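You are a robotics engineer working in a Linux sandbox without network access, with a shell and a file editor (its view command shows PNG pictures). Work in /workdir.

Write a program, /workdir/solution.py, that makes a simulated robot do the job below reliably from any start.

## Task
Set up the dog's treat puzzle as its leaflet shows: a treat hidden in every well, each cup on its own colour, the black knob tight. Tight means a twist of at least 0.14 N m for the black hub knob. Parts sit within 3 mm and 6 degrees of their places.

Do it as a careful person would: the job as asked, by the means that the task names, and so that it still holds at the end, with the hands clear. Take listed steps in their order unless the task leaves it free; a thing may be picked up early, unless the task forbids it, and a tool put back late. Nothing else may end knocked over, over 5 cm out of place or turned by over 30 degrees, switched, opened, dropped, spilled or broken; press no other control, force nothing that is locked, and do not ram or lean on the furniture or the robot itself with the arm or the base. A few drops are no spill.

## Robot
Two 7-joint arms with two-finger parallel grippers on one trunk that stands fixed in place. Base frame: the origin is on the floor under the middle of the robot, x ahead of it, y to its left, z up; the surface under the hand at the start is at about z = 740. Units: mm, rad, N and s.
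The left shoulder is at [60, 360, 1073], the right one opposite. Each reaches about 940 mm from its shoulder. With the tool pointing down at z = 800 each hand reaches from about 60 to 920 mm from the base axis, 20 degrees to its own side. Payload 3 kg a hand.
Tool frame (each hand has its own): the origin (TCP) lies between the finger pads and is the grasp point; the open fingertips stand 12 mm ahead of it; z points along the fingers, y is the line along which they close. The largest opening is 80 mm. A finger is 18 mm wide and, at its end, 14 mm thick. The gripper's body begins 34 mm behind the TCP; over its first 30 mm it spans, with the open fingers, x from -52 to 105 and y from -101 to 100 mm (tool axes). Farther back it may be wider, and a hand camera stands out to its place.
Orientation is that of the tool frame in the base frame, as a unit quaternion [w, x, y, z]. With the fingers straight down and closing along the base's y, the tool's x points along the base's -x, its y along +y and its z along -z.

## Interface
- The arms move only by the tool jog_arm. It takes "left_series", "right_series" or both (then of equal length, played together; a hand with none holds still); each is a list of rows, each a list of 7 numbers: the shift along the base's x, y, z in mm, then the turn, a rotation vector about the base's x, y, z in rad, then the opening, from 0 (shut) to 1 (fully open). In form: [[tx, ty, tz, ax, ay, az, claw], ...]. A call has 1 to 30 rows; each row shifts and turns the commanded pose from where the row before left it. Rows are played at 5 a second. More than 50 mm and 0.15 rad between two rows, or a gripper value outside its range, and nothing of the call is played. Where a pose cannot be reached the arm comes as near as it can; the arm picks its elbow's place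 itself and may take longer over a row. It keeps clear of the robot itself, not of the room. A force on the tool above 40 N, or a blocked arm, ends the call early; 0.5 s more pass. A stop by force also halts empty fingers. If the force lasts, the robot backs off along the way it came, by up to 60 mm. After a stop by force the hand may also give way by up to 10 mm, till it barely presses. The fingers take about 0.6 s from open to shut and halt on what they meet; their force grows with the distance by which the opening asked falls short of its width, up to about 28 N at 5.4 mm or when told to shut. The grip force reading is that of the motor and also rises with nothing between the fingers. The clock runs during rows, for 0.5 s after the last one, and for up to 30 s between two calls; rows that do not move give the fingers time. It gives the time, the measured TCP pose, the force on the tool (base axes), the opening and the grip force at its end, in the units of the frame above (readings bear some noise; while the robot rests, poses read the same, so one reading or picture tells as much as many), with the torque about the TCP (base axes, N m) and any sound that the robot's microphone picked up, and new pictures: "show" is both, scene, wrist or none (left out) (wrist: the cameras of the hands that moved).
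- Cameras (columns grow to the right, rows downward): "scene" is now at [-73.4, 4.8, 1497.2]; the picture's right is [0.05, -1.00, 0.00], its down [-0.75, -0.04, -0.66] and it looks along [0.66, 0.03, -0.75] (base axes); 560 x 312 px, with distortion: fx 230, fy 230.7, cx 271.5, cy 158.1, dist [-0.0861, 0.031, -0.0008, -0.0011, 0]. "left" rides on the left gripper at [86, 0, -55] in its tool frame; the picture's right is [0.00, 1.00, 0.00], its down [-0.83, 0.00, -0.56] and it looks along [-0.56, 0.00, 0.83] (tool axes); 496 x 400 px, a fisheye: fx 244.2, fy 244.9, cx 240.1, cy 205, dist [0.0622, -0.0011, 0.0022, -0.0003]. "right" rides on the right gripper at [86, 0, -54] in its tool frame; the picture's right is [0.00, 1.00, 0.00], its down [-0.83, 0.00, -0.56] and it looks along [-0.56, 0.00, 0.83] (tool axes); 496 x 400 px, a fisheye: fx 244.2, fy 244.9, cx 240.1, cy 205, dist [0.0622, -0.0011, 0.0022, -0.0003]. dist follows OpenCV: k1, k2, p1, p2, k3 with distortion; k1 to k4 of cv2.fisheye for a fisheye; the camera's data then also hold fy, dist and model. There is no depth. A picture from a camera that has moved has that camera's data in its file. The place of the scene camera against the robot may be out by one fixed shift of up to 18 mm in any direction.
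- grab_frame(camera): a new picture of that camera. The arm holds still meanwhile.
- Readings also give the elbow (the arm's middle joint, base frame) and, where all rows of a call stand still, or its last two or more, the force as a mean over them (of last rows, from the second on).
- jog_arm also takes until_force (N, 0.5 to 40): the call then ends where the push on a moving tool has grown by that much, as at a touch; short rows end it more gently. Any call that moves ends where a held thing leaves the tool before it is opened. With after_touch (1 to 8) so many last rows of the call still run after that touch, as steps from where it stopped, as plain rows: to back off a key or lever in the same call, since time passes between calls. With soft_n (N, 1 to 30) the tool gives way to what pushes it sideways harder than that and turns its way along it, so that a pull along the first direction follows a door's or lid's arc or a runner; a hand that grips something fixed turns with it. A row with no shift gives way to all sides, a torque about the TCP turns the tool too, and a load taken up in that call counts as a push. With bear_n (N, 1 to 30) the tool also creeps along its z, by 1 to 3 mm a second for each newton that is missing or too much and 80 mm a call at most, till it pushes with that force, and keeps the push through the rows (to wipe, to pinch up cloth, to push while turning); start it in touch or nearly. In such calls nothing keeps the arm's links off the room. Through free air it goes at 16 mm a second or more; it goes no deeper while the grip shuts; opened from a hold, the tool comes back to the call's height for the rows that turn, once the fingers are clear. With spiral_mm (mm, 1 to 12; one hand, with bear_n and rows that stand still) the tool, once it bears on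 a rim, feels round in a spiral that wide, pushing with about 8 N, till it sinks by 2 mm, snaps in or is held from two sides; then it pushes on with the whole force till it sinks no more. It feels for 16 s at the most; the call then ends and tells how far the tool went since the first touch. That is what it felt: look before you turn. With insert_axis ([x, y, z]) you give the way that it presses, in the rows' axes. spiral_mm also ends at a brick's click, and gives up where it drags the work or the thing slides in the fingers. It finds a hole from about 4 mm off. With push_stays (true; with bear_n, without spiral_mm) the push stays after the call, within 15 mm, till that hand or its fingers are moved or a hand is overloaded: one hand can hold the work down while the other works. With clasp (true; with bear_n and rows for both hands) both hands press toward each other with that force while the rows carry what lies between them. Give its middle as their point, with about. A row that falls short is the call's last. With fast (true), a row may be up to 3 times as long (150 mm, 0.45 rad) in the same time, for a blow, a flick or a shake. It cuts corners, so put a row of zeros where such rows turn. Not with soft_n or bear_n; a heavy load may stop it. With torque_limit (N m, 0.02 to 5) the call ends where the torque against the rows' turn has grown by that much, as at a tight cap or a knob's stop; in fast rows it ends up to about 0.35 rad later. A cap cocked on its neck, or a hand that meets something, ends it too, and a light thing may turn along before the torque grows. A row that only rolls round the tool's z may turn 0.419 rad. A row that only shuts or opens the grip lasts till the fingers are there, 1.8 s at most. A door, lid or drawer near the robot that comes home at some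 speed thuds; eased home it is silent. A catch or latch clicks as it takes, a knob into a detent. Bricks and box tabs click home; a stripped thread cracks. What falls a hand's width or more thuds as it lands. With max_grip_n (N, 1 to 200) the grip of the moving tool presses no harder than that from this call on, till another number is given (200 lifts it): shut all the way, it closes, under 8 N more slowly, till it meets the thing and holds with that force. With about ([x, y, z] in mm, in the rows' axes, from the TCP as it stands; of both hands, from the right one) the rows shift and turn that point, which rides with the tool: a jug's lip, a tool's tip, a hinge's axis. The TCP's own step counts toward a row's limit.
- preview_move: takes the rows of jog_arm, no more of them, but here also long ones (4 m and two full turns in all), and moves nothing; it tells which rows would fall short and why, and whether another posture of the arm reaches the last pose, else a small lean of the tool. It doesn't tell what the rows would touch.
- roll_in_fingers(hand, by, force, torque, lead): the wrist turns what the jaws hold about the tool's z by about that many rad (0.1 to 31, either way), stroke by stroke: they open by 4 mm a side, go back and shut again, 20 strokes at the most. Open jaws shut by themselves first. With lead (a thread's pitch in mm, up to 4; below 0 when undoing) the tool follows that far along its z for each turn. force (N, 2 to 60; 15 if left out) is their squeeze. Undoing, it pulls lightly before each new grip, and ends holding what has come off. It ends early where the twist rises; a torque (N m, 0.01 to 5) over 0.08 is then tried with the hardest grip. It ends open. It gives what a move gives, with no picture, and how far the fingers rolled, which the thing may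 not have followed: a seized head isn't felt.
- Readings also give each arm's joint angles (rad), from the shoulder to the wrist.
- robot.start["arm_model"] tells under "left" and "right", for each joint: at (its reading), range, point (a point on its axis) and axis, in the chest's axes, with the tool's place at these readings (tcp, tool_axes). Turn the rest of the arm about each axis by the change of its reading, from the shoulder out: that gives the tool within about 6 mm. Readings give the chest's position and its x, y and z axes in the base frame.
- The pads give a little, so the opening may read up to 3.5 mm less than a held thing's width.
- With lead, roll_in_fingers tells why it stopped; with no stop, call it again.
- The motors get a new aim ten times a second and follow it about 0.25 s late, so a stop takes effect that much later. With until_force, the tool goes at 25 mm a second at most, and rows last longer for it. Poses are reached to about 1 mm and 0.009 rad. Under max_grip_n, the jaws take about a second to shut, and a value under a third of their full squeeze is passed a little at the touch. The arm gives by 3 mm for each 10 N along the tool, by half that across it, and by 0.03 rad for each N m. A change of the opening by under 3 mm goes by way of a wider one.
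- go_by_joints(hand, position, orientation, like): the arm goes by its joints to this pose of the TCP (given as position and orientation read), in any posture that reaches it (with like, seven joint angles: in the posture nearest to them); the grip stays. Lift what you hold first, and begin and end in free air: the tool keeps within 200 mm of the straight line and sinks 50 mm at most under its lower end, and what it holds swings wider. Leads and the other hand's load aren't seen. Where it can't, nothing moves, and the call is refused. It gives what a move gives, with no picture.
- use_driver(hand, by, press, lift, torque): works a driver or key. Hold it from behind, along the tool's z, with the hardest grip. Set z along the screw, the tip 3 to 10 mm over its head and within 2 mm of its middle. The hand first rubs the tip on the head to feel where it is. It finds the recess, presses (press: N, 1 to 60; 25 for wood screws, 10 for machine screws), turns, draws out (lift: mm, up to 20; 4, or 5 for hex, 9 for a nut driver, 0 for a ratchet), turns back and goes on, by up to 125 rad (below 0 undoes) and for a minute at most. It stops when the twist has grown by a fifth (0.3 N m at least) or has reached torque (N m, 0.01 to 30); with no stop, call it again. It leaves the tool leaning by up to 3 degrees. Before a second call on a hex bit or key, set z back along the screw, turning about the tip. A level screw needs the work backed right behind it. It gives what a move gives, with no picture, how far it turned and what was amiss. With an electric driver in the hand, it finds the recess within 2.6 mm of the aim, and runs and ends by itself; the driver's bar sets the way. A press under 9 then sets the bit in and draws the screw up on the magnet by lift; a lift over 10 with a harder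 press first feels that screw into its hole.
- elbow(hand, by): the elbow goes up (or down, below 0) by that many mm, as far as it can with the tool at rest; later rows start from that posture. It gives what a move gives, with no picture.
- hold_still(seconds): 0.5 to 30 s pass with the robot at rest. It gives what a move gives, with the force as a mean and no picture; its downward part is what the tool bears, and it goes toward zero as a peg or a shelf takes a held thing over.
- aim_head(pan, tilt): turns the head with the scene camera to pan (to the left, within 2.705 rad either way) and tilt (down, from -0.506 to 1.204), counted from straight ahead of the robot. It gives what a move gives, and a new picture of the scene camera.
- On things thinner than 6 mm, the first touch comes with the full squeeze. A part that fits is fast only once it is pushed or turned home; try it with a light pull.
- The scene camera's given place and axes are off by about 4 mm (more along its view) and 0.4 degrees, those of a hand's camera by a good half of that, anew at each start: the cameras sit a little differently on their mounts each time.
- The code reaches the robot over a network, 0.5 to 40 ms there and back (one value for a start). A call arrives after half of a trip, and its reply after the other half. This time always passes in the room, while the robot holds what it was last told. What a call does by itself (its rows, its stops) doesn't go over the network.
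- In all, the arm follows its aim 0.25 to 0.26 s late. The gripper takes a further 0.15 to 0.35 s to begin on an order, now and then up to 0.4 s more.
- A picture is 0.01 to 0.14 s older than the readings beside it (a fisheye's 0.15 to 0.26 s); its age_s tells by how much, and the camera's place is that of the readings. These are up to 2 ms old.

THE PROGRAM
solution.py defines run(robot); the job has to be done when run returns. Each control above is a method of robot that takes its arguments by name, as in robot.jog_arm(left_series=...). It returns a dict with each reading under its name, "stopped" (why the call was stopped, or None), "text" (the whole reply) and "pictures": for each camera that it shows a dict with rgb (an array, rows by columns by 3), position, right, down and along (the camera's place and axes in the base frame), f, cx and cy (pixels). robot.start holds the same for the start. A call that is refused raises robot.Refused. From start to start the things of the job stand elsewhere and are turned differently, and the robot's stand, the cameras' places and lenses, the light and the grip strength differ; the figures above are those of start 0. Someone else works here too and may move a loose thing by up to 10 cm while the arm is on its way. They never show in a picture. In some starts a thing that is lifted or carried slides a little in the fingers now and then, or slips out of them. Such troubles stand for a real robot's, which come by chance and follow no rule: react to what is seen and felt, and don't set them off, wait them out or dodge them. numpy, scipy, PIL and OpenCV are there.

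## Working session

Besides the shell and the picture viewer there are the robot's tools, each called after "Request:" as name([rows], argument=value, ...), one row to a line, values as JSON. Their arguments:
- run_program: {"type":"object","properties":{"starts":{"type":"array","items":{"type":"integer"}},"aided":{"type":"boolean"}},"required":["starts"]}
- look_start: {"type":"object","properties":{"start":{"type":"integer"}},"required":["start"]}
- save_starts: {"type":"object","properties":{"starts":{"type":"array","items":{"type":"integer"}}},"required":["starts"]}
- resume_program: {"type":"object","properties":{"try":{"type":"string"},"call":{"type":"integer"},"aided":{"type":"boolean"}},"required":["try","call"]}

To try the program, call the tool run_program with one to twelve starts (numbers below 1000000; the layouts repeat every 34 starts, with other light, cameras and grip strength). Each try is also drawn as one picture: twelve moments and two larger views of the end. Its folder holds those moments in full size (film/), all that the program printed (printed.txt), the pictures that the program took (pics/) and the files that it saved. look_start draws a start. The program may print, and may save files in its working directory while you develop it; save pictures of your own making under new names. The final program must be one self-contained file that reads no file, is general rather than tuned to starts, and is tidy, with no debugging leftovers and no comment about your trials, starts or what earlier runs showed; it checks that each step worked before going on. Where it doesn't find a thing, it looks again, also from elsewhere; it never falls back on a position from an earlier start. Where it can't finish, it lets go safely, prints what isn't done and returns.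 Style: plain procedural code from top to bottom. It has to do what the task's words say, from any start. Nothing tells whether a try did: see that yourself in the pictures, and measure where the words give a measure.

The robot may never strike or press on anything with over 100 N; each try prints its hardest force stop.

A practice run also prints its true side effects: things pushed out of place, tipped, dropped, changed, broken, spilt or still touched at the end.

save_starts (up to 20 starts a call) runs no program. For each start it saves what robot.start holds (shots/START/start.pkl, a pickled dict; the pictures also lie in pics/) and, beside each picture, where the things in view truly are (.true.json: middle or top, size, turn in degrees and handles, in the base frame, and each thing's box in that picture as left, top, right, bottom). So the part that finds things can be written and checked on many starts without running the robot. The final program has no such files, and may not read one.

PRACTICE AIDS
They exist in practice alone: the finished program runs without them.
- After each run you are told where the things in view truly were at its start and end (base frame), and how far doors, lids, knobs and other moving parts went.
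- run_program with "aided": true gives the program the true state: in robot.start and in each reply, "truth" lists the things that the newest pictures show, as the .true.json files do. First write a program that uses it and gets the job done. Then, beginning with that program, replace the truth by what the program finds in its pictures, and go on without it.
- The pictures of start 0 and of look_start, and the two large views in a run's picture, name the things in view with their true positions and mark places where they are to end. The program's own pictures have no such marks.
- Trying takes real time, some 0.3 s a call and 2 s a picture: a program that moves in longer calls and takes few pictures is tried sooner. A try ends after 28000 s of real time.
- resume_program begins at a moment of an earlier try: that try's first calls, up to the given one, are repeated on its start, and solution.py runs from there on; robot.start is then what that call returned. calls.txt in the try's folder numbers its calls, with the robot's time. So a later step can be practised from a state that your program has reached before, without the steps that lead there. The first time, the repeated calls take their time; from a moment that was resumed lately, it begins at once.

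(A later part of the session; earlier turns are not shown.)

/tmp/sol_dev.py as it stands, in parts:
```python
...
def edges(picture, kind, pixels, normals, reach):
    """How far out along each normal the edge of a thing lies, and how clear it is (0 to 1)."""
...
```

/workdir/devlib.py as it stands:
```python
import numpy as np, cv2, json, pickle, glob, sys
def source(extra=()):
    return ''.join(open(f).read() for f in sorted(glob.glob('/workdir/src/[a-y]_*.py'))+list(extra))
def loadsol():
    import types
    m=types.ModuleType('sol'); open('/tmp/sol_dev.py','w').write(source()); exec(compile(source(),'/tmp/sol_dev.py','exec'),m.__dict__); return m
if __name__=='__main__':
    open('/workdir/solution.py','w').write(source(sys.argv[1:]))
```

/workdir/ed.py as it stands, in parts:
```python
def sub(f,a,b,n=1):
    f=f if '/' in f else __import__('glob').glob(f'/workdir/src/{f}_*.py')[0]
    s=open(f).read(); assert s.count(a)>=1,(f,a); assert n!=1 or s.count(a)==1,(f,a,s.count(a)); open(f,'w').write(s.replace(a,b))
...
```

```bash
cd /workdir; ls; wc -l src/*.py; cat src/g_plan.py
```

```text
camlib.py
chk.py
col1.py
data
devlib.py
dg.py
e1.py
ed.py
fit0.py
fk.py
lay.py
lg.sh
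log.txt
m1.py
old
pics
rl.py
runs
shots
solution.py
src
start0
t1.py
t10.py
t11.py
t12.py
t13.py
t14.py
t15.py
t16.py
t17.py
t18.py
t19.py
t2.py
t20.py
t21.py
t22.py
t23.py
t24.py
t25.py
t26.py
t27.py
t28.py
t29.py
t3.py
t30.py
t31.py
t32.py
t33.py
t34.py
t35.py
t36.py
t37.py
t38.py
t39.py
t4.py
t40.py
t41.py
t42.py
t43.py
t5.py
t6.py
t7.py
t8.py
t9.py
truthlib.py
view
vw.py
  227 src/a_shapes.py
  258 src/b_motion.py
   78 src/c_camera.py
  186 src/d_fit.py
  148 src/e_find.py
  223 src/f_survey.py
  225 src/g_plan.py
  221 src/h_handle.py
  298 src/i_steps.py
   98 src/z_dev.py
   10 src/z_exp.py
 1972 total


# ---------------------------------------------------------------- planning grips

# For each kind: the height on its axis at which the pads hold it; the most that the tool may be pitched against it
# when it is set in, and the slant from which it rights itself (degrees); the heights above its place at which it
# may be let go; how far above its place it can first touch.
HANDLING = dict(treat=(6, 30, 30, (10.5, 12, 14, 16.5, 18.5, 20.5, 23, 25), 23), cover=(5, 30, 8, [0], 7),
                peg=(11.5, 60, 0, (0, 3, 6), 16), wheel=(4, 30, 8, [0], 32), knob=(1, 0, 15, [0], 4),
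                **dict.fromkeys(CUPS, (5, 45, 10, (0, 3), 7)))
PADS_AT, PITCH, SLANT, LET_GO, ENTRY = ({kind: row[k] for kind, row in HANDLING.items()} for k in range(5))
UNDERSIDE = dict(cover=-12, peg=0, knob=-1, **dict.fromkeys(CUPS, -9))  # where the pads hold one that is upside down
SPINS = np.arange(24) * 15 * DEG


def overturned(part):
    return part['kind'] in UNDERSIDE and tilt_of(part['pose']) > 125 * DEG


def way_in(R):
    """The direction in which the open fingers come down past a part."""
    way = R[:, 1] * R[2, 1] - Z
    return way / norm(way)


def grip_width(kind, hold):
    """The width of a part along the line on which the fingers close."""
    foot, *others = (piece[0] for piece in SHAPE[kind])
    held = others[0] if others and to_local(hold, 6 * Z)[2] > foot[:, 2].max() else foot
    return round(np.ptp(to_world(hold, held)[:, 1]))


def strain(hand, pose):
    """How awkward a pose is for the arm."""
    spare, wrist = spare_reach(hand, pose), wrist_turn(hand, pose)
    twisted = abs(wrist) > WRIST_RANGE and (spare > 10 or abs(last_joint(hand, pose)) > WRIST_RANGE)
    if spare < 4 or twisted or pose[1][2, 2] > -0.45:
        return np.inf
    return 0.12 * wrist ** 2 + np.arccos(min(1, -pose[1][2, 2])) + 0.03 * max(0, 30 - spare)


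def surroundings(without=None):
    """What the fingers may come close to, and what they must keep well off."""
    others = [part for part in S['parts'] if part is not without]
    return boxed(ground()), boxed(solids_of(others) + leaflet() + fridge())


def crowding(pose, opening, around):
    """How tight it is for the hand on its way down to a pose: 0 with room to spare, inf if it would touch."""
    fingers, body = np.split(to_world(pose, hand_points(opening)), [len(finger_points(opening))])
    if gap(fingers, around[0]) < 1.3 or gap(body, around[0]) < 6:
        return np.inf
    room = 12
    for back in (0, 20, 45, 75):
        shift = way_in(pose[1]) * back
        room = min(room, gap(fingers - shift, around[1]), gap(body - shift, around[1]) - 4)
        if room < 3:
            return np.inf
    return 0.08 * (12 - room)


def cheapest(options, extra, enough):
    """The least cost and its result; options begin with a cost, extra(option) gives a further cost and a result."""
    found = [(np.inf, None)]
    for option in sorted(options, key=lambda option: option[0]):
        if option[0] >= min(cost for cost, _ in found) - 0.05 or len(found) > enough:
            break
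        cost, result = extra(option)
        if cost < np.inf:
            found.append((option[0] + cost, result))
    return min(found, key=lambda entry: entry[0])


def resting(kind, point, R):
    """The pose in which a part, turned like this, touches the ground under a point."""
    return np.array([*point[:2], floor_at(point) - corners_of(kind, (np.zeros(3), R))[:, 2].min()]), R


def best_release(hand, kind, hold, goal, slants, around, allowed=bool):
    """The cost of the best way to set a held part down at goal, and the part's pose as it is let go.

    On a spare spot the part may be let go at one of the slants (degrees); for its own place, slants is None.
    """
    if slants:
        poses = [resting(kind, goal[0], turn(Z * spin) @ turn(hold[1][1] * slant * DEG))
                 for spin in SPINS for slant in slants]
    else:
        poses = [(goal[0], goal[1] @ turn(Z * spin)) for spin in ((0, np.pi) if kind in ORIENTED else SPINS)]
    options = [(strain(hand, compose(pose, inverse(hold))) + 4 * tilt_of(compose(inverse(goal), pose)), pose)
               for pose in poses]
    heights = [0] if slants else LET_GO[kind]

    def extra(option):
        for height in heights:
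            pose = shifted(option[1], Z * height)
            cost = crowding(compose(pose, inverse(hold)), grip_width(kind, hold) + 10, around)
            if cost < np.inf and allowed(compose(pose, inverse(hold))):
                return cost + 0.15 * (height - heights[0]), pose
        return np.inf, None

    return cheapest(options, extra, 12)


def grips(part, most_pitch, skews):
    """Ways to grip a part: a cost, the tool's pose, and the part's pose in the tool once the fingers have shut.

    The tool may be spun about the part's axis and pitched about the line on which the fingers close. It may also be
    skew to the part, which then turns into line as the fingers shut.
    """
    kind, pose = part['kind'], part['pose']
    lying = tilt_of(pose) > 60 * DEG
    point, axes = to_world(pose, Z * PADS_AT[kind] * (kind == 'peg' or not lying)), pose[1]
    if overturned(part):
        point, axes = to_world(pose, Z * UNDERSIDE[kind]), pose[1] @ DOWN
    for spin in SPINS[::6] if kind == 'cover' else SPINS:
        for pitch in [pitch for pitch in np.arange(-150, 151, 7.5) if abs(pitch) <= most_pitch]:
            R = axes @ turn(Z * spin) @ DOWN @ turn(Y * pitch * DEG)
            if R[2, 2] > -0.45 or abs(R[2, 1]) > (0.3 if lying else 0.62):
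                continue
            way = way_in(R)
            depth = 6 * R[:, 2] @ way + 9 * abs(R[:, 0] @ way)
            for lift, aside in ((0, 0), (0, 3), (0, -3), (2.5, 0), (5, 0)):
                offset = -6 * R[:, 2] - lift * way + aside * np.cross(way, R[:, 1])
                cost = 1.5 * (abs(pitch) * DEG + (kind == 'cover') * np.sin(spin) ** 2) + 0.25 * lift + 0.1 * abs(aside)
                for skew in skews if depth - lift > 5 else ():
                    askew = turn(np.cross(pose[1][:, 2], R[:, 1]) * skew * DEG * (2 if lying else 1))
                    yield (cost + 5 * abs(skew) * DEG, (point + askew @ offset, askew @ R),
                           compose(inverse((point + offset, R)), pose))


def alike(plan, hand, grip):
    """Whether a grip is much the same as that of a plan."""
    offset, R = compose(inverse(grip), plan['grip'])
    return hand == plan['hand'] and norm(offset) < 15 and norm(turn_vector(R)) < 0.3


def best_grip(part, most_pitch, skews, around, barred, sequel):
    """The plan of the best grip, or None; sequel(hand, hold) gives the cost of what follows, and where that is."""
    kind, own, sequels = part['kind'], boxed(solids_of([part])), {}

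    def extra(option):
        _, hand, grip, hold = option
        key = hand, *np.round(hold[0]), *np.round(hold[1][:, 2], 2), *np.round(hold[1][1] * (kind in ORIENTED), 2)
        if sequels.get(key, [0])[0] == np.inf or any(alike(plan, hand, grip) for plan in barred):
            return np.inf, None
        for slack in (18, 10):
            opening = min(80, grip_width(kind, hold) + slack)
            cost = crowding(grip, opening, around) + 0.05 * (18 - slack)
            if cost < np.inf and gap(to_world(grip, hand_points(opening)), own) > 1.3:
                if key not in sequels:
                    sequels[key] = sequel(hand, hold)
                further, relay = sequels[key]
                return cost + further, dict(hand=hand, grip=grip, hold=hold, opening=opening, relay=relay)
        return np.inf, None

    return cheapest([(cost + strain(hand, grip) + 0.25 * (hand != S['working']), hand, grip, hold)
                     for cost, grip, hold in grips(part, most_pitch, skews) for hand in HANDS], extra, 30)[1]


def direct_plan(part, goal, around, barred=()):
    """A plan that takes a part straight to its place."""
    return best_grip(part, PITCH[part['kind']], [0], around, barred,
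                     lambda hand, hold: (best_release(hand, part['kind'], hold, goal, None, around)[0], None))


def bare_points(kind, start, goal, around):
    """Level points on the table or the board with room for a part, the nearest to its way first."""
    beside = boxed([(S['base'], BODY)] + [(S['bench'], piece) for piece in HOLDERS])
    ring = lathe([(max(WIDTH[kind], np.ptp(SHAPE[kind][0][0][:, 0])) / 2 + 14, 0)])[0]
    found = []
    for point in to_world(S['bench'], grid([-320, -280, -240, -160, -90, -20], np.arange(-320, 321, 40), [0])):
        point = resting(kind, point, np.eye(3))[0]
        room = min(gap(point + ring, beside), gap(point + ring, around[1]))
        if np.ptp(floor_at(point + ring)) == 0 and floor_at(point) < S['base'][0][2] and room > 15:
            found.append((norm(point - start) + norm(point - goal[0]) - 5 * room, point))
    return [point for _, point in sorted(found, key=lambda entry: entry[0])][:30]


def upright_spots(kind, points, goal, around):
    """A few poses in which a part may stand on these points, to be taken from there straight to its place."""
    poses = (resting(kind, point, np.eye(3)) for point in points)
    return list(islice((pose for pose in poses if direct_plan(dict(kind=kind, pose=pose), goal, around)), 4))


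def best_relay(hand, kind, hold, spots, slants, around):
    """The cost of putting a held part down on the best of the spots, and that spot with the slants."""
    def extra(option):
        return best_release(hand, kind, hold, option[1], slants, around)[0], (option[1], slants)

    return cheapest([(0.15 * k, spot) for k, spot in enumerate(spots)], extra, 2)


def upright_slants(kind):
    return sorted({SLANT[kind] * share for share in (-1, -0.5, 0, 0.5, 1)})


def relay_plan(part, spots, slants, skews, around, barred=()):
    """A plan that takes a part to one of the spots."""
    return best_grip(part, 150, skews, around, barred,
                     lambda hand, hold: best_relay(hand, part['kind'], hold, spots, slants, around))


def make_plan(part, goal, barred=()):
    """Hand, grip and opening for a part, and where to put it down if it must be gripped anew; or None.

    A part goes straight to its place if it can, or to the other hand if it is upside down. Else it is first stood on
    a spare spot; one that lies where it can't be raised is first laid where it can.
    """
    kind, around = part['kind'], surroundings(part)
    if overturned(part):
        plan = best_grip(part, 23, [0], around, barred, lambda hand, hold: (0, None))
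    else:
        plan = direct_plan(part, goal, around, barred)
    if plan:
        return plan
    points = bare_points(kind, part['pose'][0], goal, around)
    spots, slants = upright_spots(kind, points, goal, around), upright_slants(kind)
    plan = relay_plan(part, spots, slants, [0], around, barred)
    if not plan and tilt_of(part['pose']) > 60 * DEG:
        laid = (dict(kind=kind, pose=resting(kind, point, turn(Z * way * DEG) @ turn(Y * np.pi / 2)))
                for point in points[:8] for way in (180, 120, 240))
        good = (one['pose'] for one in laid
                if direct_plan(one, goal, around) or relay_plan(one, spots, slants, [0], around))
        plan = relay_plan(part, list(islice(good, 3)), [-90, 90], [0, -6, 6], around, barred)
    return plan or relay_plan(part, spots, slants, [-12, -6, 6, 12], around, barred)
```

```bash
cd /workdir; cat t40.py; echo ------; cat t11.py; echo -----; cat src/z_exp.py
```

```text
import pickle, numpy as np, devlib, time, glob, types
m=devlib.loadsol(); globals().update({k:v for k,v in m.__dict__.items() if not k.startswith('__')})
np.set_printoptions(precision=2,suppress=True,linewidth=200)
P=pickle.load(open('runs/018_start67/log.pkl','rb'))
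p=[q for q in P if q['call']>=516][0]
st=pickle.load(open(sorted(glob.glob('shots/*/start.pkl'))[0],'rb'))
S.update(base=p['base'],bench=p['bench'],parts=p['parts'],working='right',held=dict.fromkeys(HANDS),robot=types.SimpleNamespace(start=st),reading=dict(st),opening=dict.fromkeys(HANDS,33))
S['reading']['right_grip_width']=33
peg=[q for q in S['parts'] if q['kind']=='peg' and not q['place']][0]
def put(q):
    pos,R=pose_in('right',q); S['reading']['right_joint angles']=list(q); S['reading']['right_position']=pos; S['reading']['right_orientation']=np.roll(Rotation.from_matrix(R).as_quat(),1)
def go(path,q):
    T=[np.array([q])]
    for pose in path[1:]:
        a=T[-1]
        for _ in range(2): a=follow('right',a,pose)[0]
        T.append(a)
    return np.concatenate(T)
put(REST); T=go(path_through('right',route('right',p['tool']),48),REST); q=T[-1]; put(q)
print('look',p['tool'][0],q,spare_reach('right',p['tool']))
pose=peg['pose']; point=to_world(pose,Z*11.5)
for spin,pitch,lift,aside,skew in ((210,60,0,3,6),(210,67.5,5,0,6),(217.5,60,0,3,-6),(225,52.5,0,3,-18),(225,60,5,0,-18)):
    R=turn(Z*spin*DEG)@DOWN@turn(Y*pitch*DEG); way=way_in(R); off=-6*R[:,2]-lift*way+aside*np.cross(way,R[:,1])
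    A=turn(np.cross(Z,R[:,1])*skew*DEG); g=(point+A@off,A@R)
    over=shifted(g,-way_in(g[1])*50)
    path=path_through('right',route('right',over)+[g],48)
    T=go(path,q); starts,costs=rate_postures('right',path)
    print(spin,pitch,skew,'j',last_joint('right',g)/DEG,'wt',wrist_turn('right',over)/DEG,len(path),'q7',(T[:,6].min()+0.785)/DEG,(T[:,6].max()+0.785)/DEG,'end',T[-1],'miss',norm(pose_in('right',T[-1])[0]-g[0]),'minspare',min(spare_reach('right',x) for x in path)); print(costs)

t=time.time(); barred=[]
for k in range(3):
    plan=make_plan(peg,on_base((12,-95,6)),barred); print(time.time()-t)
    if not plan: break
    g=plan['grip']; print(g,wrist_turn('right',g)/DEG,last_joint('right',g)/DEG,spare_reach('right',g),plan['opening'],plan['relay'],plan['hold'][0]); barred.append(plan)
    path=path_through('right',route('right',g),48); print(len(path),rate_postures('right',path)[1])
------
from devlib import *; from lay import base; from truthlib import truth
import time, multiprocessing as mp
s=loadsol(); np.set_printoptions(precision=0,suppress=True,linewidth=190); S=s.S
def kind_of(name):
    w=name.split(); return w[0] if w[-1]=='cup' else w[-1]
PL=[('treat',(*w,-9)) for w in s.WELLS]+[('cover',(-50,y,15)) for y in (95,-95)]+[('peg',(*h,6)) for h in s.PEG_HOLES]+[('wheel',(0,0,10)),('knob',(0,0,37))]+[(k,(*v,17)) for k,v in zip(s.CUPS,s.RING_WELLS)]
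def lean(R): return round(np.degrees(np.arccos(min(1,-R[2,2]))))
def one(i):
    t0=time.time(); rng=np.random.default_rng(i); b=np.r_[base(i),776]; S['bench']=S['base']=(b,np.eye(3)); S['parts']=[]; S['working']='left'; out=[]
    for t in truth(i):
        k=kind_of(t['name'])
        if k not in s.SHAPE: continue
        c=np.array(t['centre'],float); tl=np.radians(t['tilt']); R=s.turn(s.Z*np.radians(t['yaw']+90)) if k in s.ORIENTED else np.eye(3)
        if tl>.05:
            az=0 if c[0]>b[0] else np.pi
            if k=='peg': az=np.radians(t['yaw']-90)
            R=s.turn(s.turn(s.Z*az)@s.Y*tl)@R
        S['parts'].append(dict(kind=k,pose=s.tidied(k,(c,R)),place=None))
    for k,at in PL:
        goal=s.compose(S['base'],(np.array(at,float),np.eye(3))); part=min(s.loose(k),key=lambda p:np.linalg.norm(p['pose'][0]-goal[0])); msg=''
        for step in range(3):
            plan=s.make_plan(part,goal); c=part['pose'][0]-b
            if not plan: msg+=f' NO PLAN {c} t{np.degrees(s.tilt_of(part["pose"])):.0f}'; break
            hold=plan['hold']; sk=np.degrees(np.arcsin(abs(plan['grip'][1][:,1]@part['pose'][1][:,2]))); others=s.surroundings(part); plan['spot']=plan['relay'] and plan['relay'][0]; h=plan['hand']; S['working']=h
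            cost,rel=s.best_release(h,k,hold,*(plan['relay'] or (goal,None)),others); T=s.compose(rel,s.inverse(hold))
            tilt=np.degrees(s.tilt_of(part['pose']))
            if plan['spot'] or lean(T[1])>(23 if k in s.CUPS else 1) or plan['opening']<s.WIDTH[k]+14:
                msg+=f" [{h[0]} {c[:2]} t{tilt:.0f} pick{lean(plan['grip'][1])} put{lean(T[1])} sl{np.degrees(s.tilt_of(rel)):.0f}"+(f' sk{sk:.0f}' if sk>1 else '')+(' narrow' if plan['opening']<s.WIDTH[k]+14 else '')+(f" via{(plan['spot'][0]-b)[:2]}]" if plan['spot'] else ']')
            if not plan['spot']: break
            part['pose']=plan['spot'] if s.tilt_of(rel)<1 else s.tidied(k,rel)
        part['place']=at; part['pose']=s.shifted(goal,s.X*100*(k=='cover'))
        if msg: out.append(k+msg)
    return i,b,round(time.time()-t0),out
if __name__=='__main__':
  with mp.Pool(2) as pool:
    for i,b,t,out in pool.imap(one,[int(a) for a in sys.argv[1:]] or range(34)): print(i,b[:2],f'{t}s',*out,sep=' | ',flush=True)
-----
# ---- experiment
def _exp(robot):
    S.update(robot=robot, reading=robot.start, working=None, parts=[], surveys=0, wood={}, tight=False,
             deck=TABLE_HEIGHT - TABLE_Z, opening=dict.fromkeys(HANDS, 80), held=dict.fromkeys(HANDS),
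             mount=dict.fromkeys(HANDS, (np.zeros(3), np.eye(3))))
    get_bearings()
    try: set_all('peg')
    except Stuck as e: print(e)
    clear_hands()
_run = _exp
```

```bash
cd /workdir; export OMP_NUM_THREADS=1; cat ed.py; python3 devlib.py >/dev/null; echo before; timeout 500 python3 t40.py 2>&1 | tail -12
```

```text
def sub(f,a,b,n=1):
    f=f if '/' in f else __import__('glob').glob(f'/workdir/src/{f}_*.py')[0]
    s=open(f).read(); assert s.count(a)>=1,(f,a); assert n!=1 or s.count(a)==1,(f,a,s.count(a)); open(f,'w').write(s.replace(a,b))
def redef(f,name,new):
    import re,glob
    f=f if '/' in f else glob.glob(f'/workdir/src/{f}_*.py')[0]
    s=open(f).read(); i=s.index(f'def {name}('); m=re.search(r'\n\n\n(?=\S)',s[i:]); j=i+m.start()+1 if m else len(s)
    open(f,'w').write(s[:i]+new.strip('\n')+'\n'+s[j:] if new.strip() else s[:i]+s[j+2:])
before
look [ 880.3 -373.8  823.3] [-0.17  1.06  0.21  1.2  -0.24  0.55 -2.72] 46.54626955930473
210 60 6 j -132.3647684671005 wt -201.3564796767498 50 q7 -111.05054756337805 133.6330669988726 end [-0.    1.5   0.13  0.6   1.31  0.44  1.55] miss 0.21345868849570906 minspare 5.1791745834084395
[-0.38  0.04  0.    0.07  0.    0.12  0.    0.2   0.01  0.31  0.02  0.47  0.04  0.87  0.07   inf  0.09   inf  0.13]
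210 67.5 6 j -118.26146802484688 wt -201.9533165145044 50 q7 -111.05054756337805 119.48136794769717 end [-0.06  1.52  0.31  0.59  1.41  0.41  1.3 ] miss 0.24239225866063477 minspare 5.1231947397456
[-0.32  0.13  0.05  0.19  0.02  0.28  0.01  0.4   0.    0.56  0.    1.07  0.01  1.92  0.02   inf  0.03   inf  0.05]
217.5 60 -6 j -118.86564018326207 wt -187.47905849422622 47 q7 -111.05054756337805 120.10626852001924 end [-0.01  1.51  0.15  0.6   1.28  0.44  1.31] miss 0.3788899942948027 minspare 4.639697746816978
[-0.38  0.05  0.01  0.08  0.    0.14  0.    0.23  0.01  0.35  0.02  0.52  0.04  1.03  0.06  2.13  0.09   inf  0.13]
225 52.5 -18 j -116.62238265731052 wt -174.98680850813412 47 q7 -111.05054756337805 116.88629902913472 end [0.04 1.5  0.03 0.6  1.19 0.42 1.26] miss 0.6027090507477719 minspare 4.339563079865684
[-0.4   0.01  0.    0.03  0.01  0.07  0.02  0.14  0.04  0.23  0.06  0.37  0.09  0.56  0.12  1.9   0.16   inf  0.2 ]
225 60 -18 j -103.04906074594852 wt -173.64529351818342 47 q7 -111.05054756337805 104.34118985554551 end [-0.03  1.5   0.2   0.6   1.26  0.45  1.04] miss 0.5722795952295099 minspare 4.501246267866577
[-0.36  0.07  0.02  0.12  0.    0.19  0.    0.29  0.    0.43  0.01  0.62  0.03  1.3   0.05  2.44  0.08   inf  0.11]
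13.68932843208313
```

```bash
cd /workdir; cat src/h_handle.py src/i_steps.py
```

```text
# ---------------------------------------------------------------- picking up and setting down

def settle(hand, pose, tolerance=0.6):
    """Correct the last bit of the tool's error. Returns whether it touched nothing."""
    for _ in range(5):
        here = tool(hand)
        if norm(pose[0] - here[0]) < tolerance:
            break
        nearer = here[0] + 0.8 * (pose[0] - here[0]), turn(0.6 * turn_vector(pose[1] @ here[1].T)) @ here[1]
        if not play(hand, [here, nearer], rest=1, until_force=4):
            return False
    return True


def descend(hand, pose):
    """Move gently to a pose, or till a second touch in the same place. Returns whether the tool got there."""
    for _ in range(8):
        before = tool(hand)[0]
        if move(hand, pose, 3, until_force=3):
            return True
        if norm(tool(hand)[0] - before) < 1.5:
            break
    return False


def holding(hand):
    return bool(S['held'][hand]) and S['reading'][hand + '_grip_width'] > 0.5 * grip_width(*S['held'][hand])


def let_go(hand):
    """Open the fingers a little and draw them up from the part."""
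    set_opening(hand, min(80, S['reading'][hand + '_grip_width'] + 12))
    S['held'][hand] = None
    nudge(hand, -45 * way_in(tool(hand)[1]), 12)


def still_there(hand, part, pictures):
    """The part's pose, made finer with a picture from just over it; None if it has been moved."""
    marks, pictures = MARKS[part['kind']], pictures + [look(hand)]
    spread = [2, 2, 0.5, FIXED, FIXED, 0.03 if part['kind'] in ORIENTED else FIXED]
    pose, shares, _ = fit(pictures, marks, part['pose'], spread, (4, 3, 2))
    likeness = shares[-1] + filled(marks, pictures[-1:], pose)
    least = 0.45 if part['kind'] == 'peg' else 0.85  # a white peg hardly shows against glare
    return pose if likeness > least and norm(pose[0] - part['pose'][0]) < 4 else None


def pick(part, plan, pictures):
    """Grip a part as planned and lift it. Returns whether the hand holds it."""
    hand, kind, way = plan['hand'], part['kind'], way_in(plan['grip'][1])
    if not travel(hand, shifted(plan['grip'], -way * (HEIGHT[kind] / 2 + 28)), plan['opening']):
        return False
    pose = still_there(hand, part, pictures)
    if pose is None:
        return False
    grip = compose(pose, compose(inverse(part['pose']), plan['grip']))
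    over = shifted(grip, -way * (HEIGHT[kind] / 2 + 11 - PADS_AT[kind]))
    if move(hand, over, 5, until_force=4) and settle(hand, over, 1) and descend(hand, grip):
        settle(hand, grip, 0.8)
    if norm(tool(hand)[0] - grip[0]) < 3:
        miss = to_local(grip, tool(hand)[0]) * [1, 0, 1]
        width = set_opening(hand, 0)
        if -7 < width - grip_width(kind, plan['hold']) < 3:
            S['held'][hand] = kind, shifted(plan['hold'], -miss)
            if nudge(hand, 20 * Z, 4, until_force=8) or not holding(hand):
                forget(part)
                return True
            S['held'][hand] = None
    set_opening(hand, plan['opening'])
    nudge(hand, -45 * way, 12)
    return False


def check_hold(picture):
    """Measure how the part sits in the fingers, in which it may have slid down."""
    hand = picture['hand']
    kind, hold = S['held'][hand]
    pose = compose(picture['tool'], hold)
    kept, shares, _ = fit([picture], MARKS[kind], pose, [0.6] * 3 + [0.01, 0.02, 0.01], (3, 2, 2), picture['tool'][1])
    tries = [fit([picture], MARKS[kind], shifted(pose, -Z * sag), [0.3, 0.3, 5] + [0.01] * 3, (9, 6, 4, 2, 2))
             for sag in (0, 5, 10)]
    slid, better, _ = max(tries, key=lambda found: found[1][0])
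    S['held'][hand] = kind, compose(inverse(picture['tool']), slid if better[0] > max(0.5, shares[0] + 0.2) else kept)


def look_for_lost(hand):
    """Look round for a part that has slipped out of the fingers."""
    under = tool(hand)[0]
    under[2] = floor_at(under)
    S['held'][hand] = None
    update(two_views(hand, under, 230), under, 220)


def carry(hand, release):
    """Carry the held part to over its pose of release. Returns whether it got there."""
    over = raised(compose(release, inverse(S['held'][hand][1])), moving_points(hand), 47)
    return holding(hand) and travel(hand, over) and holding(hand)


def height_over(hand, release):
    return (compose(tool(hand), S['held'][hand][1])[0] - release[0])[2]


def lower(hand, release, entry, force, beyond=0):
    """Lower the held part to its pose of release, gently from where it can first touch. Returns how high it stays."""
    over = shifted(compose(release, inverse(S['held'][hand][1])), Z * (entry + 4))
    if move(hand, over, 5, until_force=5) and settle(hand, over):
        nudge(hand, -Z * (height_over(hand, release) + beyond), 1.5, until_force=force)
    return height_over(hand, release)


def on_thread(hand):
    """Turn the held knob a little on its post. Returns whether it then withstands a light pull."""
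    position, R = tool(hand)
    play(hand, [(position, R @ turn(Z * angle)) for angle in (0, 0.3, 0.6, 0.9)], bear_n=4)
    nudge(hand, 0.3 * max(0, S['reading'][hand + '_ft_force'][2]) * Z)
    if not nudge(hand, 4 * Z, 0.5, until_force=3):
        return holding(hand)
    nudge(hand, -7 * Z, 1, until_force=3)
    return False


def insert(hand, release, drop):
    """Lower the held part to drop over its place, feeling for that if it meets a rim. Returns whether it is in."""
    kind = S['held'][hand][0]
    entry, beyond = max(0, ENTRY[kind] - drop), 1.5 * (drop < 1)
    high = lower(hand, release, entry, 4, beyond)
    if high > 2.5 and holding(hand):
        high = lower(hand, release, high - 1, 4, beyond)
    if high > entry + 5 or not holding(hand):
        return False
    if high < 2.5 and (kind != 'knob' or on_thread(hand)):
        return True
    play(hand, [tool(hand)], rest=3, bear_n=5, spiral_mm=2.5, insert_axis=[0, 0, -1])
    return holding(hand) and (on_thread(hand) if kind == 'knob' else height_over(hand, release) < 2.5)


def release_at(hand, goal, slants=None):
    """The best pose in which to let the held part go at goal, of those that the arm can get to; or None."""
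    return best_release(hand, *S['held'][hand], goal, slants, surroundings(), lambda pose: can_travel(hand, pose))[1]


def put_down(hand, release, spot):
    """Let the held part go at a pose over a spot on the table or the board."""
    kind = S['held'][hand][0]
    if release and carry(hand, release):
        check_hold(look(hand))
        lower(hand, release, 2, 2)
        if not S['reading']['stopped']:
            nudge(hand, -10 * Z, 1, until_force=2)
        if holding(hand):
            let_go(hand)
            S['parts'].append(dict(kind=kind, pose=spot, place=None))


def put_aside(hand, spot, slants):
    put_down(hand, release_at(hand, spot, slants), spot)


def put_away(hand, goal, origin):
    """Put down a held part that can't be set in as it is held: upright if it can be, at worst where it came from."""
    kind, around = S['held'][hand][0], surroundings()
    spots = upright_spots(kind, bare_points(kind, tool(hand)[0], goal, around), goal, around)
    for slants in (upright_slants(kind), [-90, -45, 45, 90]):
        for spot in spots:
            if holding(hand):
                put_aside(hand, spot, slants)
    if holding(hand) and strain(hand, compose(origin, inverse(S['held'][hand][1]))) < np.inf:
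        put_down(hand, origin, origin)


def take_over(taker, giver):
    """With the hands facing each other, take a part by its top from the hand that holds its underside."""
    kind, part = S['held'][giver][0], compose(tool(giver), S['held'][giver][1])
    along = -part[1][:, 2]
    across = np.cross(along, tool(giver)[1][:, 1])
    across *= np.sign(across @ tool(taker)[1][:, 1]) / norm(across)
    grip = to_world(part, Z * (PADS_AT[kind] + 6)), np.c_[np.cross(across, along), across, along]
    held, near = (kind, compose(inverse(grip), part)), shifted(grip, -45 * along)
    opening = set_opening(taker, grip_width(*held) + 20)
    if move(taker, near, 5, until_force=4) and move(taker, grip, 3, until_force=4) and settle(taker, grip):
        if -7 < set_opening(taker, 0) - grip_width(*held) < 3:
            set_opening(giver, min(80, S['reading'][giver + '_grip_width'] + 16))
            S['held'].update({taker: held, giver: None})
        else:
            set_opening(taker, opening)
    nudge(taker, -70 * along, 10)


def turn_over(giver):
    """Pass a part that is upside down to the other hand. Returns the hand that has it afterwards."""
    taker, = set(HANDS) - {giver}
    if travel(giver, pose_in(giver, READY)) and holding(giver):
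        for hand in (taker, giver):
            unwind(hand, FACING[hand])
        if holding(giver) and all(norm(tool(hand)[0] - pose_in(hand, FACING[hand])[0]) < 30 for hand in HANDS):
            take_over(taker, giver)
        idle, S['working'] = (giver, taker) if S['held'][taker] else (taker, giver)
        unwind(idle)
        unwind(S['working'], READY)
    return S['working']


def set_in(hand, place):
    """Bring the held part to its place on the base, without letting go. Returns whether it is there."""
    for attempt in range(3):
        goal = on_base(place)
        release = release_at(hand, goal) if holding(hand) else None
        if release is None or not carry(hand, release):
            break
        release = compose(inverse(goal), release)
        picture = look(hand)
        check_hold(picture)
        if attempt or not follow_base([picture]):
            locate_base(hand)
            if not carry(hand, compose(on_base(place), release)):
                break
        if insert(hand, compose(on_base(place), release), release[0][2]):
            return True
    return False


# ---------------------------------------------------------------- the leaflet's steps

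PLACES = dict(treat=[(*at, -9) for at in WELLS], cover=[(50, y, 15) for y in (TRACK_Y, -TRACK_Y)],
              peg=[(*at, 6) for at in PEG_HOLES], wheel=[(0, 0, 10)], knob=[(0, 0, 30)])
SET_DOWN = dict(cover=-100 * X, knob=7 * Z)  # from its place, where a part is set down to be slid or screwed home
SEATED = dict(MARKS, treat=[('treat', [lathe([(10, 6.5)])], 1)], peg=[('grey', SHAPE['peg'][1:], 1)])  # what shows
KNOB_TORQUE, KNOB_LEAD = 0.2, 1.2


def open_places(kind):
    """The places on the base that still want a part of this kind."""
    places = [(*S['rings'][kind], 17)] if kind in CUPS else PLACES[kind]
    return [place for place in places if place not in [part['place'] for part in S['parts']]]


def choose(kind, goal):
    """The loose part to take next and the hand for it: one that can go straight to its place if there is one."""
    parts = sorted(loose(kind), key=lambda part: norm(part['pose'][0] - goal[0]))
    for planner in (lambda part: direct_plan(part, goal, surroundings(part)), lambda part: make_plan(part, goal)):
        for part in parts:
            plan = planner(part)
            if plan:
                return part, plan['hand']
    return parts[0], nearest_hand(parts[0]['pose'][0])


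def fetch(kind, goal, barred):
    """Pick up a loose part, by another grip than those that have failed. Returns the plan if a hand holds it."""
    part, hand = choose(kind, goal)
    part, pictures = inspect(hand, part)
    while part:
        plan = make_plan(part, goal, barred)
        if not plan:
            barred.clear()
            break
        if can_travel(plan['hand'], plan['grip']):
            if pick(part, plan, pictures):
                return plan
            part = None
        barred.append(plan)
    return None


def bring(kind, place, barred):
    """Try once to bring a part to this place. Returns the hand that still holds it there, if any."""
    plan = fetch(kind, on_base(place), barred)
    if not plan:
        return None
    hand = plan['hand']
    if plan['relay']:
        put_aside(hand, *plan['relay'])
    elif plan['hold'][1][2, 2] > 0.7:
        hand = turn_over(hand)
    elif set_in(hand, place):
        return hand
    if holding(hand):
        barred.append(plan)
        put_away(hand, on_base(place), compose(plan['grip'], plan['hold']))
    if holding(hand):
        raise Stuck(f'there is no spot to put the {NAME[kind]} down')
    if S['held'][hand]:
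        look_for_lost(hand)
    return None


def handiest(poses):
    """The hand for which these poses are least awkward."""
    return min(HANDS, key=lambda hand: sum(strain(hand, pose) for pose in poses) + (hand != S['working']))


def slide_home(place, offset):
    """Push a cover from this offset along its track to the stop, with shut fingers behind its handle."""
    def behind(x, aside, height=29):
        return on_base((x - 23.5, place[1] + aside, height))[0], S['base'][1] @ turn(-0.25 * Y) @ DOWN

    x, hand = place[0] + offset[0], handiest([behind(place[0] + 4, 0)])
    if not travel(hand, behind(x - 10, 0, 59), 0):
        return
    for aside in (0, 4, -4):
        if move(hand, behind(x - 10, aside), 5, until_force=3) and settle(hand, behind(x - 10, aside)):
            if x > place[0] - 8 or move(hand, behind(place[0] - 8, aside), 5, until_force=3):
                nudge(hand, S['base'][1] @ X * 12, 0.8, until_force=2)
            x = to_local(S['base'], tool(hand)[0])[0] + 23.5
        nudge(hand, S['base'][1] @ X * -6)
        if x > place[0] - 2:
            break
    nudge(hand, 30 * Z, 12)


def screw_home(hand, place, high):
    """Turn the knob, which is that high over its place, till it is tight. The grip is put right between turns."""
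    for by in (3, 31, 31, 31, 31):
        S['reading'] = S['robot'].roll_in_fingers(hand=hand, by=by, force=20, torque=KNOB_TORQUE, lead=KNOB_LEAD)
        S['held'][hand] = None
        high = max(0, high - S['reading']['fingers rolled'] * KNOB_LEAD / (2 * np.pi))
        gone = S['reading'][hand + '_grip_width'] < WIDTH['knob'] - 6
        S['tight'] = 'rose to the torque' in S['reading']['text'] and not gone
        set_opening(hand, WIDTH['knob'] + 14)
        position, R = tool(hand)
        position[2] = on_base(place)[0][2] + high + 5.5
        upright = position, turn(Z * lean_and_yaw(R @ DOWN)[1]) @ DOWN
        if S['tight'] or gone or not move(hand, upright, 2, until_force=3):
            break
    nudge(hand, 40 * Z, 12)


def tighten(place, high):
    """Take hold of the knob on its post and screw it home."""
    point = on_base(place)[0] + (high + 5.5) * Z
    hand = nearest_hand(point)
    grip = point, turn(Z * middle_yaw(hand, point)) @ DOWN
    if travel(hand, shifted(grip, 30 * Z), WIDTH['knob'] + 14) and move(hand, grip, 3, until_force=3):
        settle(hand, grip)
        screw_home(hand, place, high)


def turn_wheel(wheel, yaw):
    """Take one fin of the wheel between the fingers and lead it back from this yaw."""
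    def at_fin(yaw, side, way):
        R = wheel['pose'][1] @ turn(Z * yaw)
        return wheel['pose'][0] + R @ [0, 38.5 * side, 13], R @ turn(Z * way * np.pi / 2) @ DOWN

    around, options = surroundings(wheel), []
    for hand in HANDS:
        for fin in ((1, 1), (1, -1), (-1, 1), (-1, -1)):
            poses = [at_fin(yaw * share, *fin) for share in (1, 0.67, 0.33, 0)]
            options.append((sum(strain(hand, pose) + crowding(pose, 22, around) for pose in poses), hand, poses))
    cost, hand, poses = min(options, key=lambda option: option[0] + (option[1] != S['working']))
    if cost < np.inf and travel(hand, shifted(poses[0], 40 * Z), 22):
        if move(hand, poses[0], 4, until_force=3) and play(hand, path_through(hand, poses[1:], 3), until_force=4):
            settle(hand, poses[-1])
            set_opening(hand, 9)
            set_opening(hand, 22)
        nudge(hand, 40 * Z, 12)


def reseat(place, offset):
    """Take a peg that leans in its hole by its head, draw it upright and out, and set it in again."""
    seat, lean = shifted(on_base(place), Z * max(0, offset[2] - 2)), S['base'][1] @ X * 1.5 * offset[0]
    grips = [(seat[0] + lean + Z * (PADS_AT['peg'] + 7), seat[1] @ turn(Z * spin) @ DOWN) for spin in (0, np.pi)]
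    hand, grip = min(((hand, grip) for hand in HANDS for grip in grips), key=lambda option: strain(*option))
    if not travel(hand, shifted(grip, 35 * Z), 54):
        return
    if move(hand, grip, 3, until_force=3) and abs(set_opening(hand, 0) - WIDTH['peg']) < 5:
        S['held'][hand] = 'peg', compose(inverse(shifted(grip, -lean)), seat)
        nudge(hand, -lean, 1, until_force=4)
        nudge(hand, 20 * Z, 2, until_force=6)
        insert(hand, on_base(place), 0)
    let_go(hand)


def offset_of(part, pictures):
    """The pose of a set part against its place, as the pictures show it; None if they show no such part there."""
    kind, goal = part['kind'], part['pose']
    if len(pictures) < 2:
        return None
    above = solids_of([other for other in S['parts'] if other['place'] and other['place'][2] > part['place'][2]])
    above += [(S['base'], rail) for rail in RAILS if kind in ('treat', 'cover', 'peg')]
    views = [dict(picture, hidden=silhouette(picture, above, 2)) for picture in pictures]
    spread = [4, 4, 4, 0.05, 0.05, 0.4 if kind in ORIENTED else FIXED]
    starts = [(shift, R) for R in (attitudes(kind)[0] if kind == 'wheel' else [np.eye(3)])
              for shift in np.linspace(0 * X, SET_DOWN.get(kind, 0), dict(cover=11, knob=2).get(kind, 1))]
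    pose, shares, _ = max((fit(views, SEATED[kind], compose(goal, start), spread, (7, 5, 3, 2, 2)) for start in starts),
                          key=lambda found: found[1].mean())
    if shares.mean() > 0.33 and filled(SEATED[kind], views, pose) > 0.42:
        return compose(inverse(goal), pose)
    return None


def yaw_of(offset):
    return wrap(lean_and_yaw(offset[1])[1], np.pi)


def seated(kind, offset):
    """Whether a part at this offset from its place is as it should be."""
    near = offset and np.abs(offset[0]).max() < dict(treat=4.5, peg=3).get(kind, 2.5) and tilt_of(offset) < 5 * DEG
    return bool(near) and (kind != 'wheel' or abs(yaw_of(offset)) < 4 * DEG) and (kind != 'knob' or S['tight'])


def put_right(part, offset):
    """Set in again, slide, turn or screw home a part that is nearly in place. Returns whether it was such a part."""
    (x, y, z), kind, place = offset[0], part['kind'], part['place']
    if kind == 'peg' and np.hypot(x, y) < 10:
        reseat(place, offset[0])
    elif tilt_of(offset) > 5 * DEG or abs(y) > 2.5:
        return False
    elif kind == 'cover' and x < 0 and abs(z) < 2.5 and any(hole[1] == place[1] for hole in open_places('peg')):
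        slide_home(place, offset[0])
    elif kind == 'wheel' and max(abs(x), abs(z)) < 2.5:
        turn_wheel(part, yaw_of(offset))
    elif kind == 'knob' and abs(x) < 2.5 and z < 10:
        tighten(place, max(0, z))
    else:
        return False
    return True


def check(kind, place):
    """Look whether a part sits in this place, put it right if it nearly does, and note it as set if it does."""
    part, pictures = dict(kind=kind, pose=on_base(place), place=place), []
    S['parts'].append(part)
    for _ in range(5):
        hand = nearest_hand(part['pose'][0])
        for _ in range(1 if pictures else 2):
            pictures += filter(None, [look_at(hand, part['pose'][0], pictures, 150)])
        if not follow_base(pictures[-2:]):
            before = part['pose'][0]
            locate_base(hand)
            if norm(part['pose'][0] - before) > 2:
                pictures = two_views(hand, part['pose'][0], 150)
        offset = offset_of(part, pictures[-3:])
        if seated(kind, offset):
            return True
        if offset and (kind != 'peg' or len(pictures) > 2) and put_right(part, offset):
            pictures = []
    forget(part)
    update(pictures[-2:], part['pose'][0], 125)
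    return False


def search(kind):
    """Look for parts that have gone missing: over the table, and in the places into which they may have fallen."""
    for _ in range(4):
        survey()
        for place in open_places(kind):
            if len(loose(kind)) < wanted(kind):
                check(kind, place)
        if loose(kind) or not wanted(kind):
            return
    raise Stuck(f'no {NAME[kind]} is to be found')


def set_all(kind):
    """Do one step of the leaflet: fill every place for this kind of part."""
    barred, missed = [], 0
    for _ in range(10 + 3 * wanted(kind)):
        if wanted(kind) - len(loose(kind)) > missed or wanted(kind) and not loose(kind):
            search(kind)
        missed = max(0, wanted(kind) - len(loose(kind)))
        if not wanted(kind):
            return
        place = open_places(kind)[0]
        hand = bring(kind, np.add(place, SET_DOWN.get(kind, 0)), barred)
        if not hand:
            continue
        if kind == 'knob':
            screw_home(hand, place, SET_DOWN[kind][2])
        else:
            nudge(hand, 1.5 * Z)  # room for the fingertips to open over the rails and rings
            let_go(hand)
        if kind == 'cover':
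            slide_home(place, SET_DOWN[kind])
        check(kind, place)
    if wanted(kind):
        raise Stuck(f"a {NAME[kind]} couldn't be brought to its place")


def review():
    """Look at all the set parts that are not hidden, since a later step may have disturbed them."""
    pictures = two_views(nearest_hand(S['base'][0]), S['base'][0], 220)
    follow_base(pictures)
    lids = [part['place'] for part in S['parts'] if part['place'] and part['kind'] != 'treat']
    for part in [part for part in S['parts'] if part['place']]:
        hidden = part['kind'] == 'treat' and any(norm(np.subtract(lid, part['place'])[:2]) < 35 for lid in lids)
        if not hidden and not seated(part['kind'], offset_of(part, pictures)):
            forget(part)
            check(part['kind'], part['place'])


def clear_hands():
    """Put down what is still held, and take the hands out of the way."""
    for hand in HANDS:
        if holding(hand):
            nudge(hand, Z * (S['deck'] + TABLE_Z + 12 - tool(hand)[0][2]), 3, until_force=3)
            let_go(hand)
    if S['working']:
        park(S['working'])


def run(robot):
    S.update(robot=robot, reading=robot.start, working=None, parts=[], surveys=0, wood={}, tight=False,
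             deck=TABLE_HEIGHT - TABLE_Z, opening=dict.fromkeys(HANDS, 80), held=dict.fromkeys(HANDS),
             mount=dict.fromkeys(HANDS, (np.zeros(3), np.eye(3))))
    try:
        get_bearings()
        for _ in range(2 * len(SHAPE)):
            steps = [kind for kind in SHAPE if wanted(kind)]
            if steps:
                set_all(steps[0])
                review()
    except (Stuck, robot.Refused) as trouble:
        print(f'Stopped: {trouble}.')
    clear_hands()
    undone = [f'{wanted(kind)} x {NAME[kind]} not in place' for kind in SHAPE if wanted(kind)]
    undone += [] if S['tight'] else ['the knob not tight']
    print('Not done: ' + ', '.join(undone) + '.' if undone else 'The puzzle is set up.')
```

```bash
cd /workdir; export OMP_NUM_THREADS=1; cat > /tmp/e1.py <<'EOF'
from ed import *
sub('g','''    skew to the part, which then turns into line as the fingers shut.
    """
    kind, pose = part['kind'], part['pose']
''','''    skew to the part, which then turns into line as the fingers shut; such a last resort may use the pads' edges.
    """
    kind, pose = part['kind'], part['pose']
    offsets = [(0, 0), (0, 3), (0, -3), (2.5, 0), (5, 0)] + ([] if 0 in skews else [(0, 5.5), (0, -5.5)])
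''')
sub('g','for lift, aside in ((0, 0), (0, 3), (0, -3), (2.5, 0), (5, 0)):','for lift, aside in offsets:')
EOF
PYTHONPATH=. python3 /tmp/e1.py; python3 devlib.py >/dev/null; timeout 500 python3 t40.py 2>&1 | tail -n +12
```

```text
16.164305210113525
(array([ 944.13, -312.12,  776.47]), array([[ 0.52,  0.49,  0.7 ],
       [ 0.09, -0.85,  0.52],
       [ 0.85, -0.21, -0.49]])) -205.0448601180624 -137.4731753824902 5.112666364230677 41 ((array([ 544.09, -247.47,  771.  ]), array([[1., 0., 0.],
       [0., 1., 0.],
       [0., 0., 1.]])), [0]) [-7.21  0.   16.51]
49 [-0.38  0.04  0.01  0.07  0.    0.13  0.    0.2   0.01  0.31  0.02  0.47  0.04  1.09  0.06   inf  0.09   inf  0.12]
30.986746788024902
```

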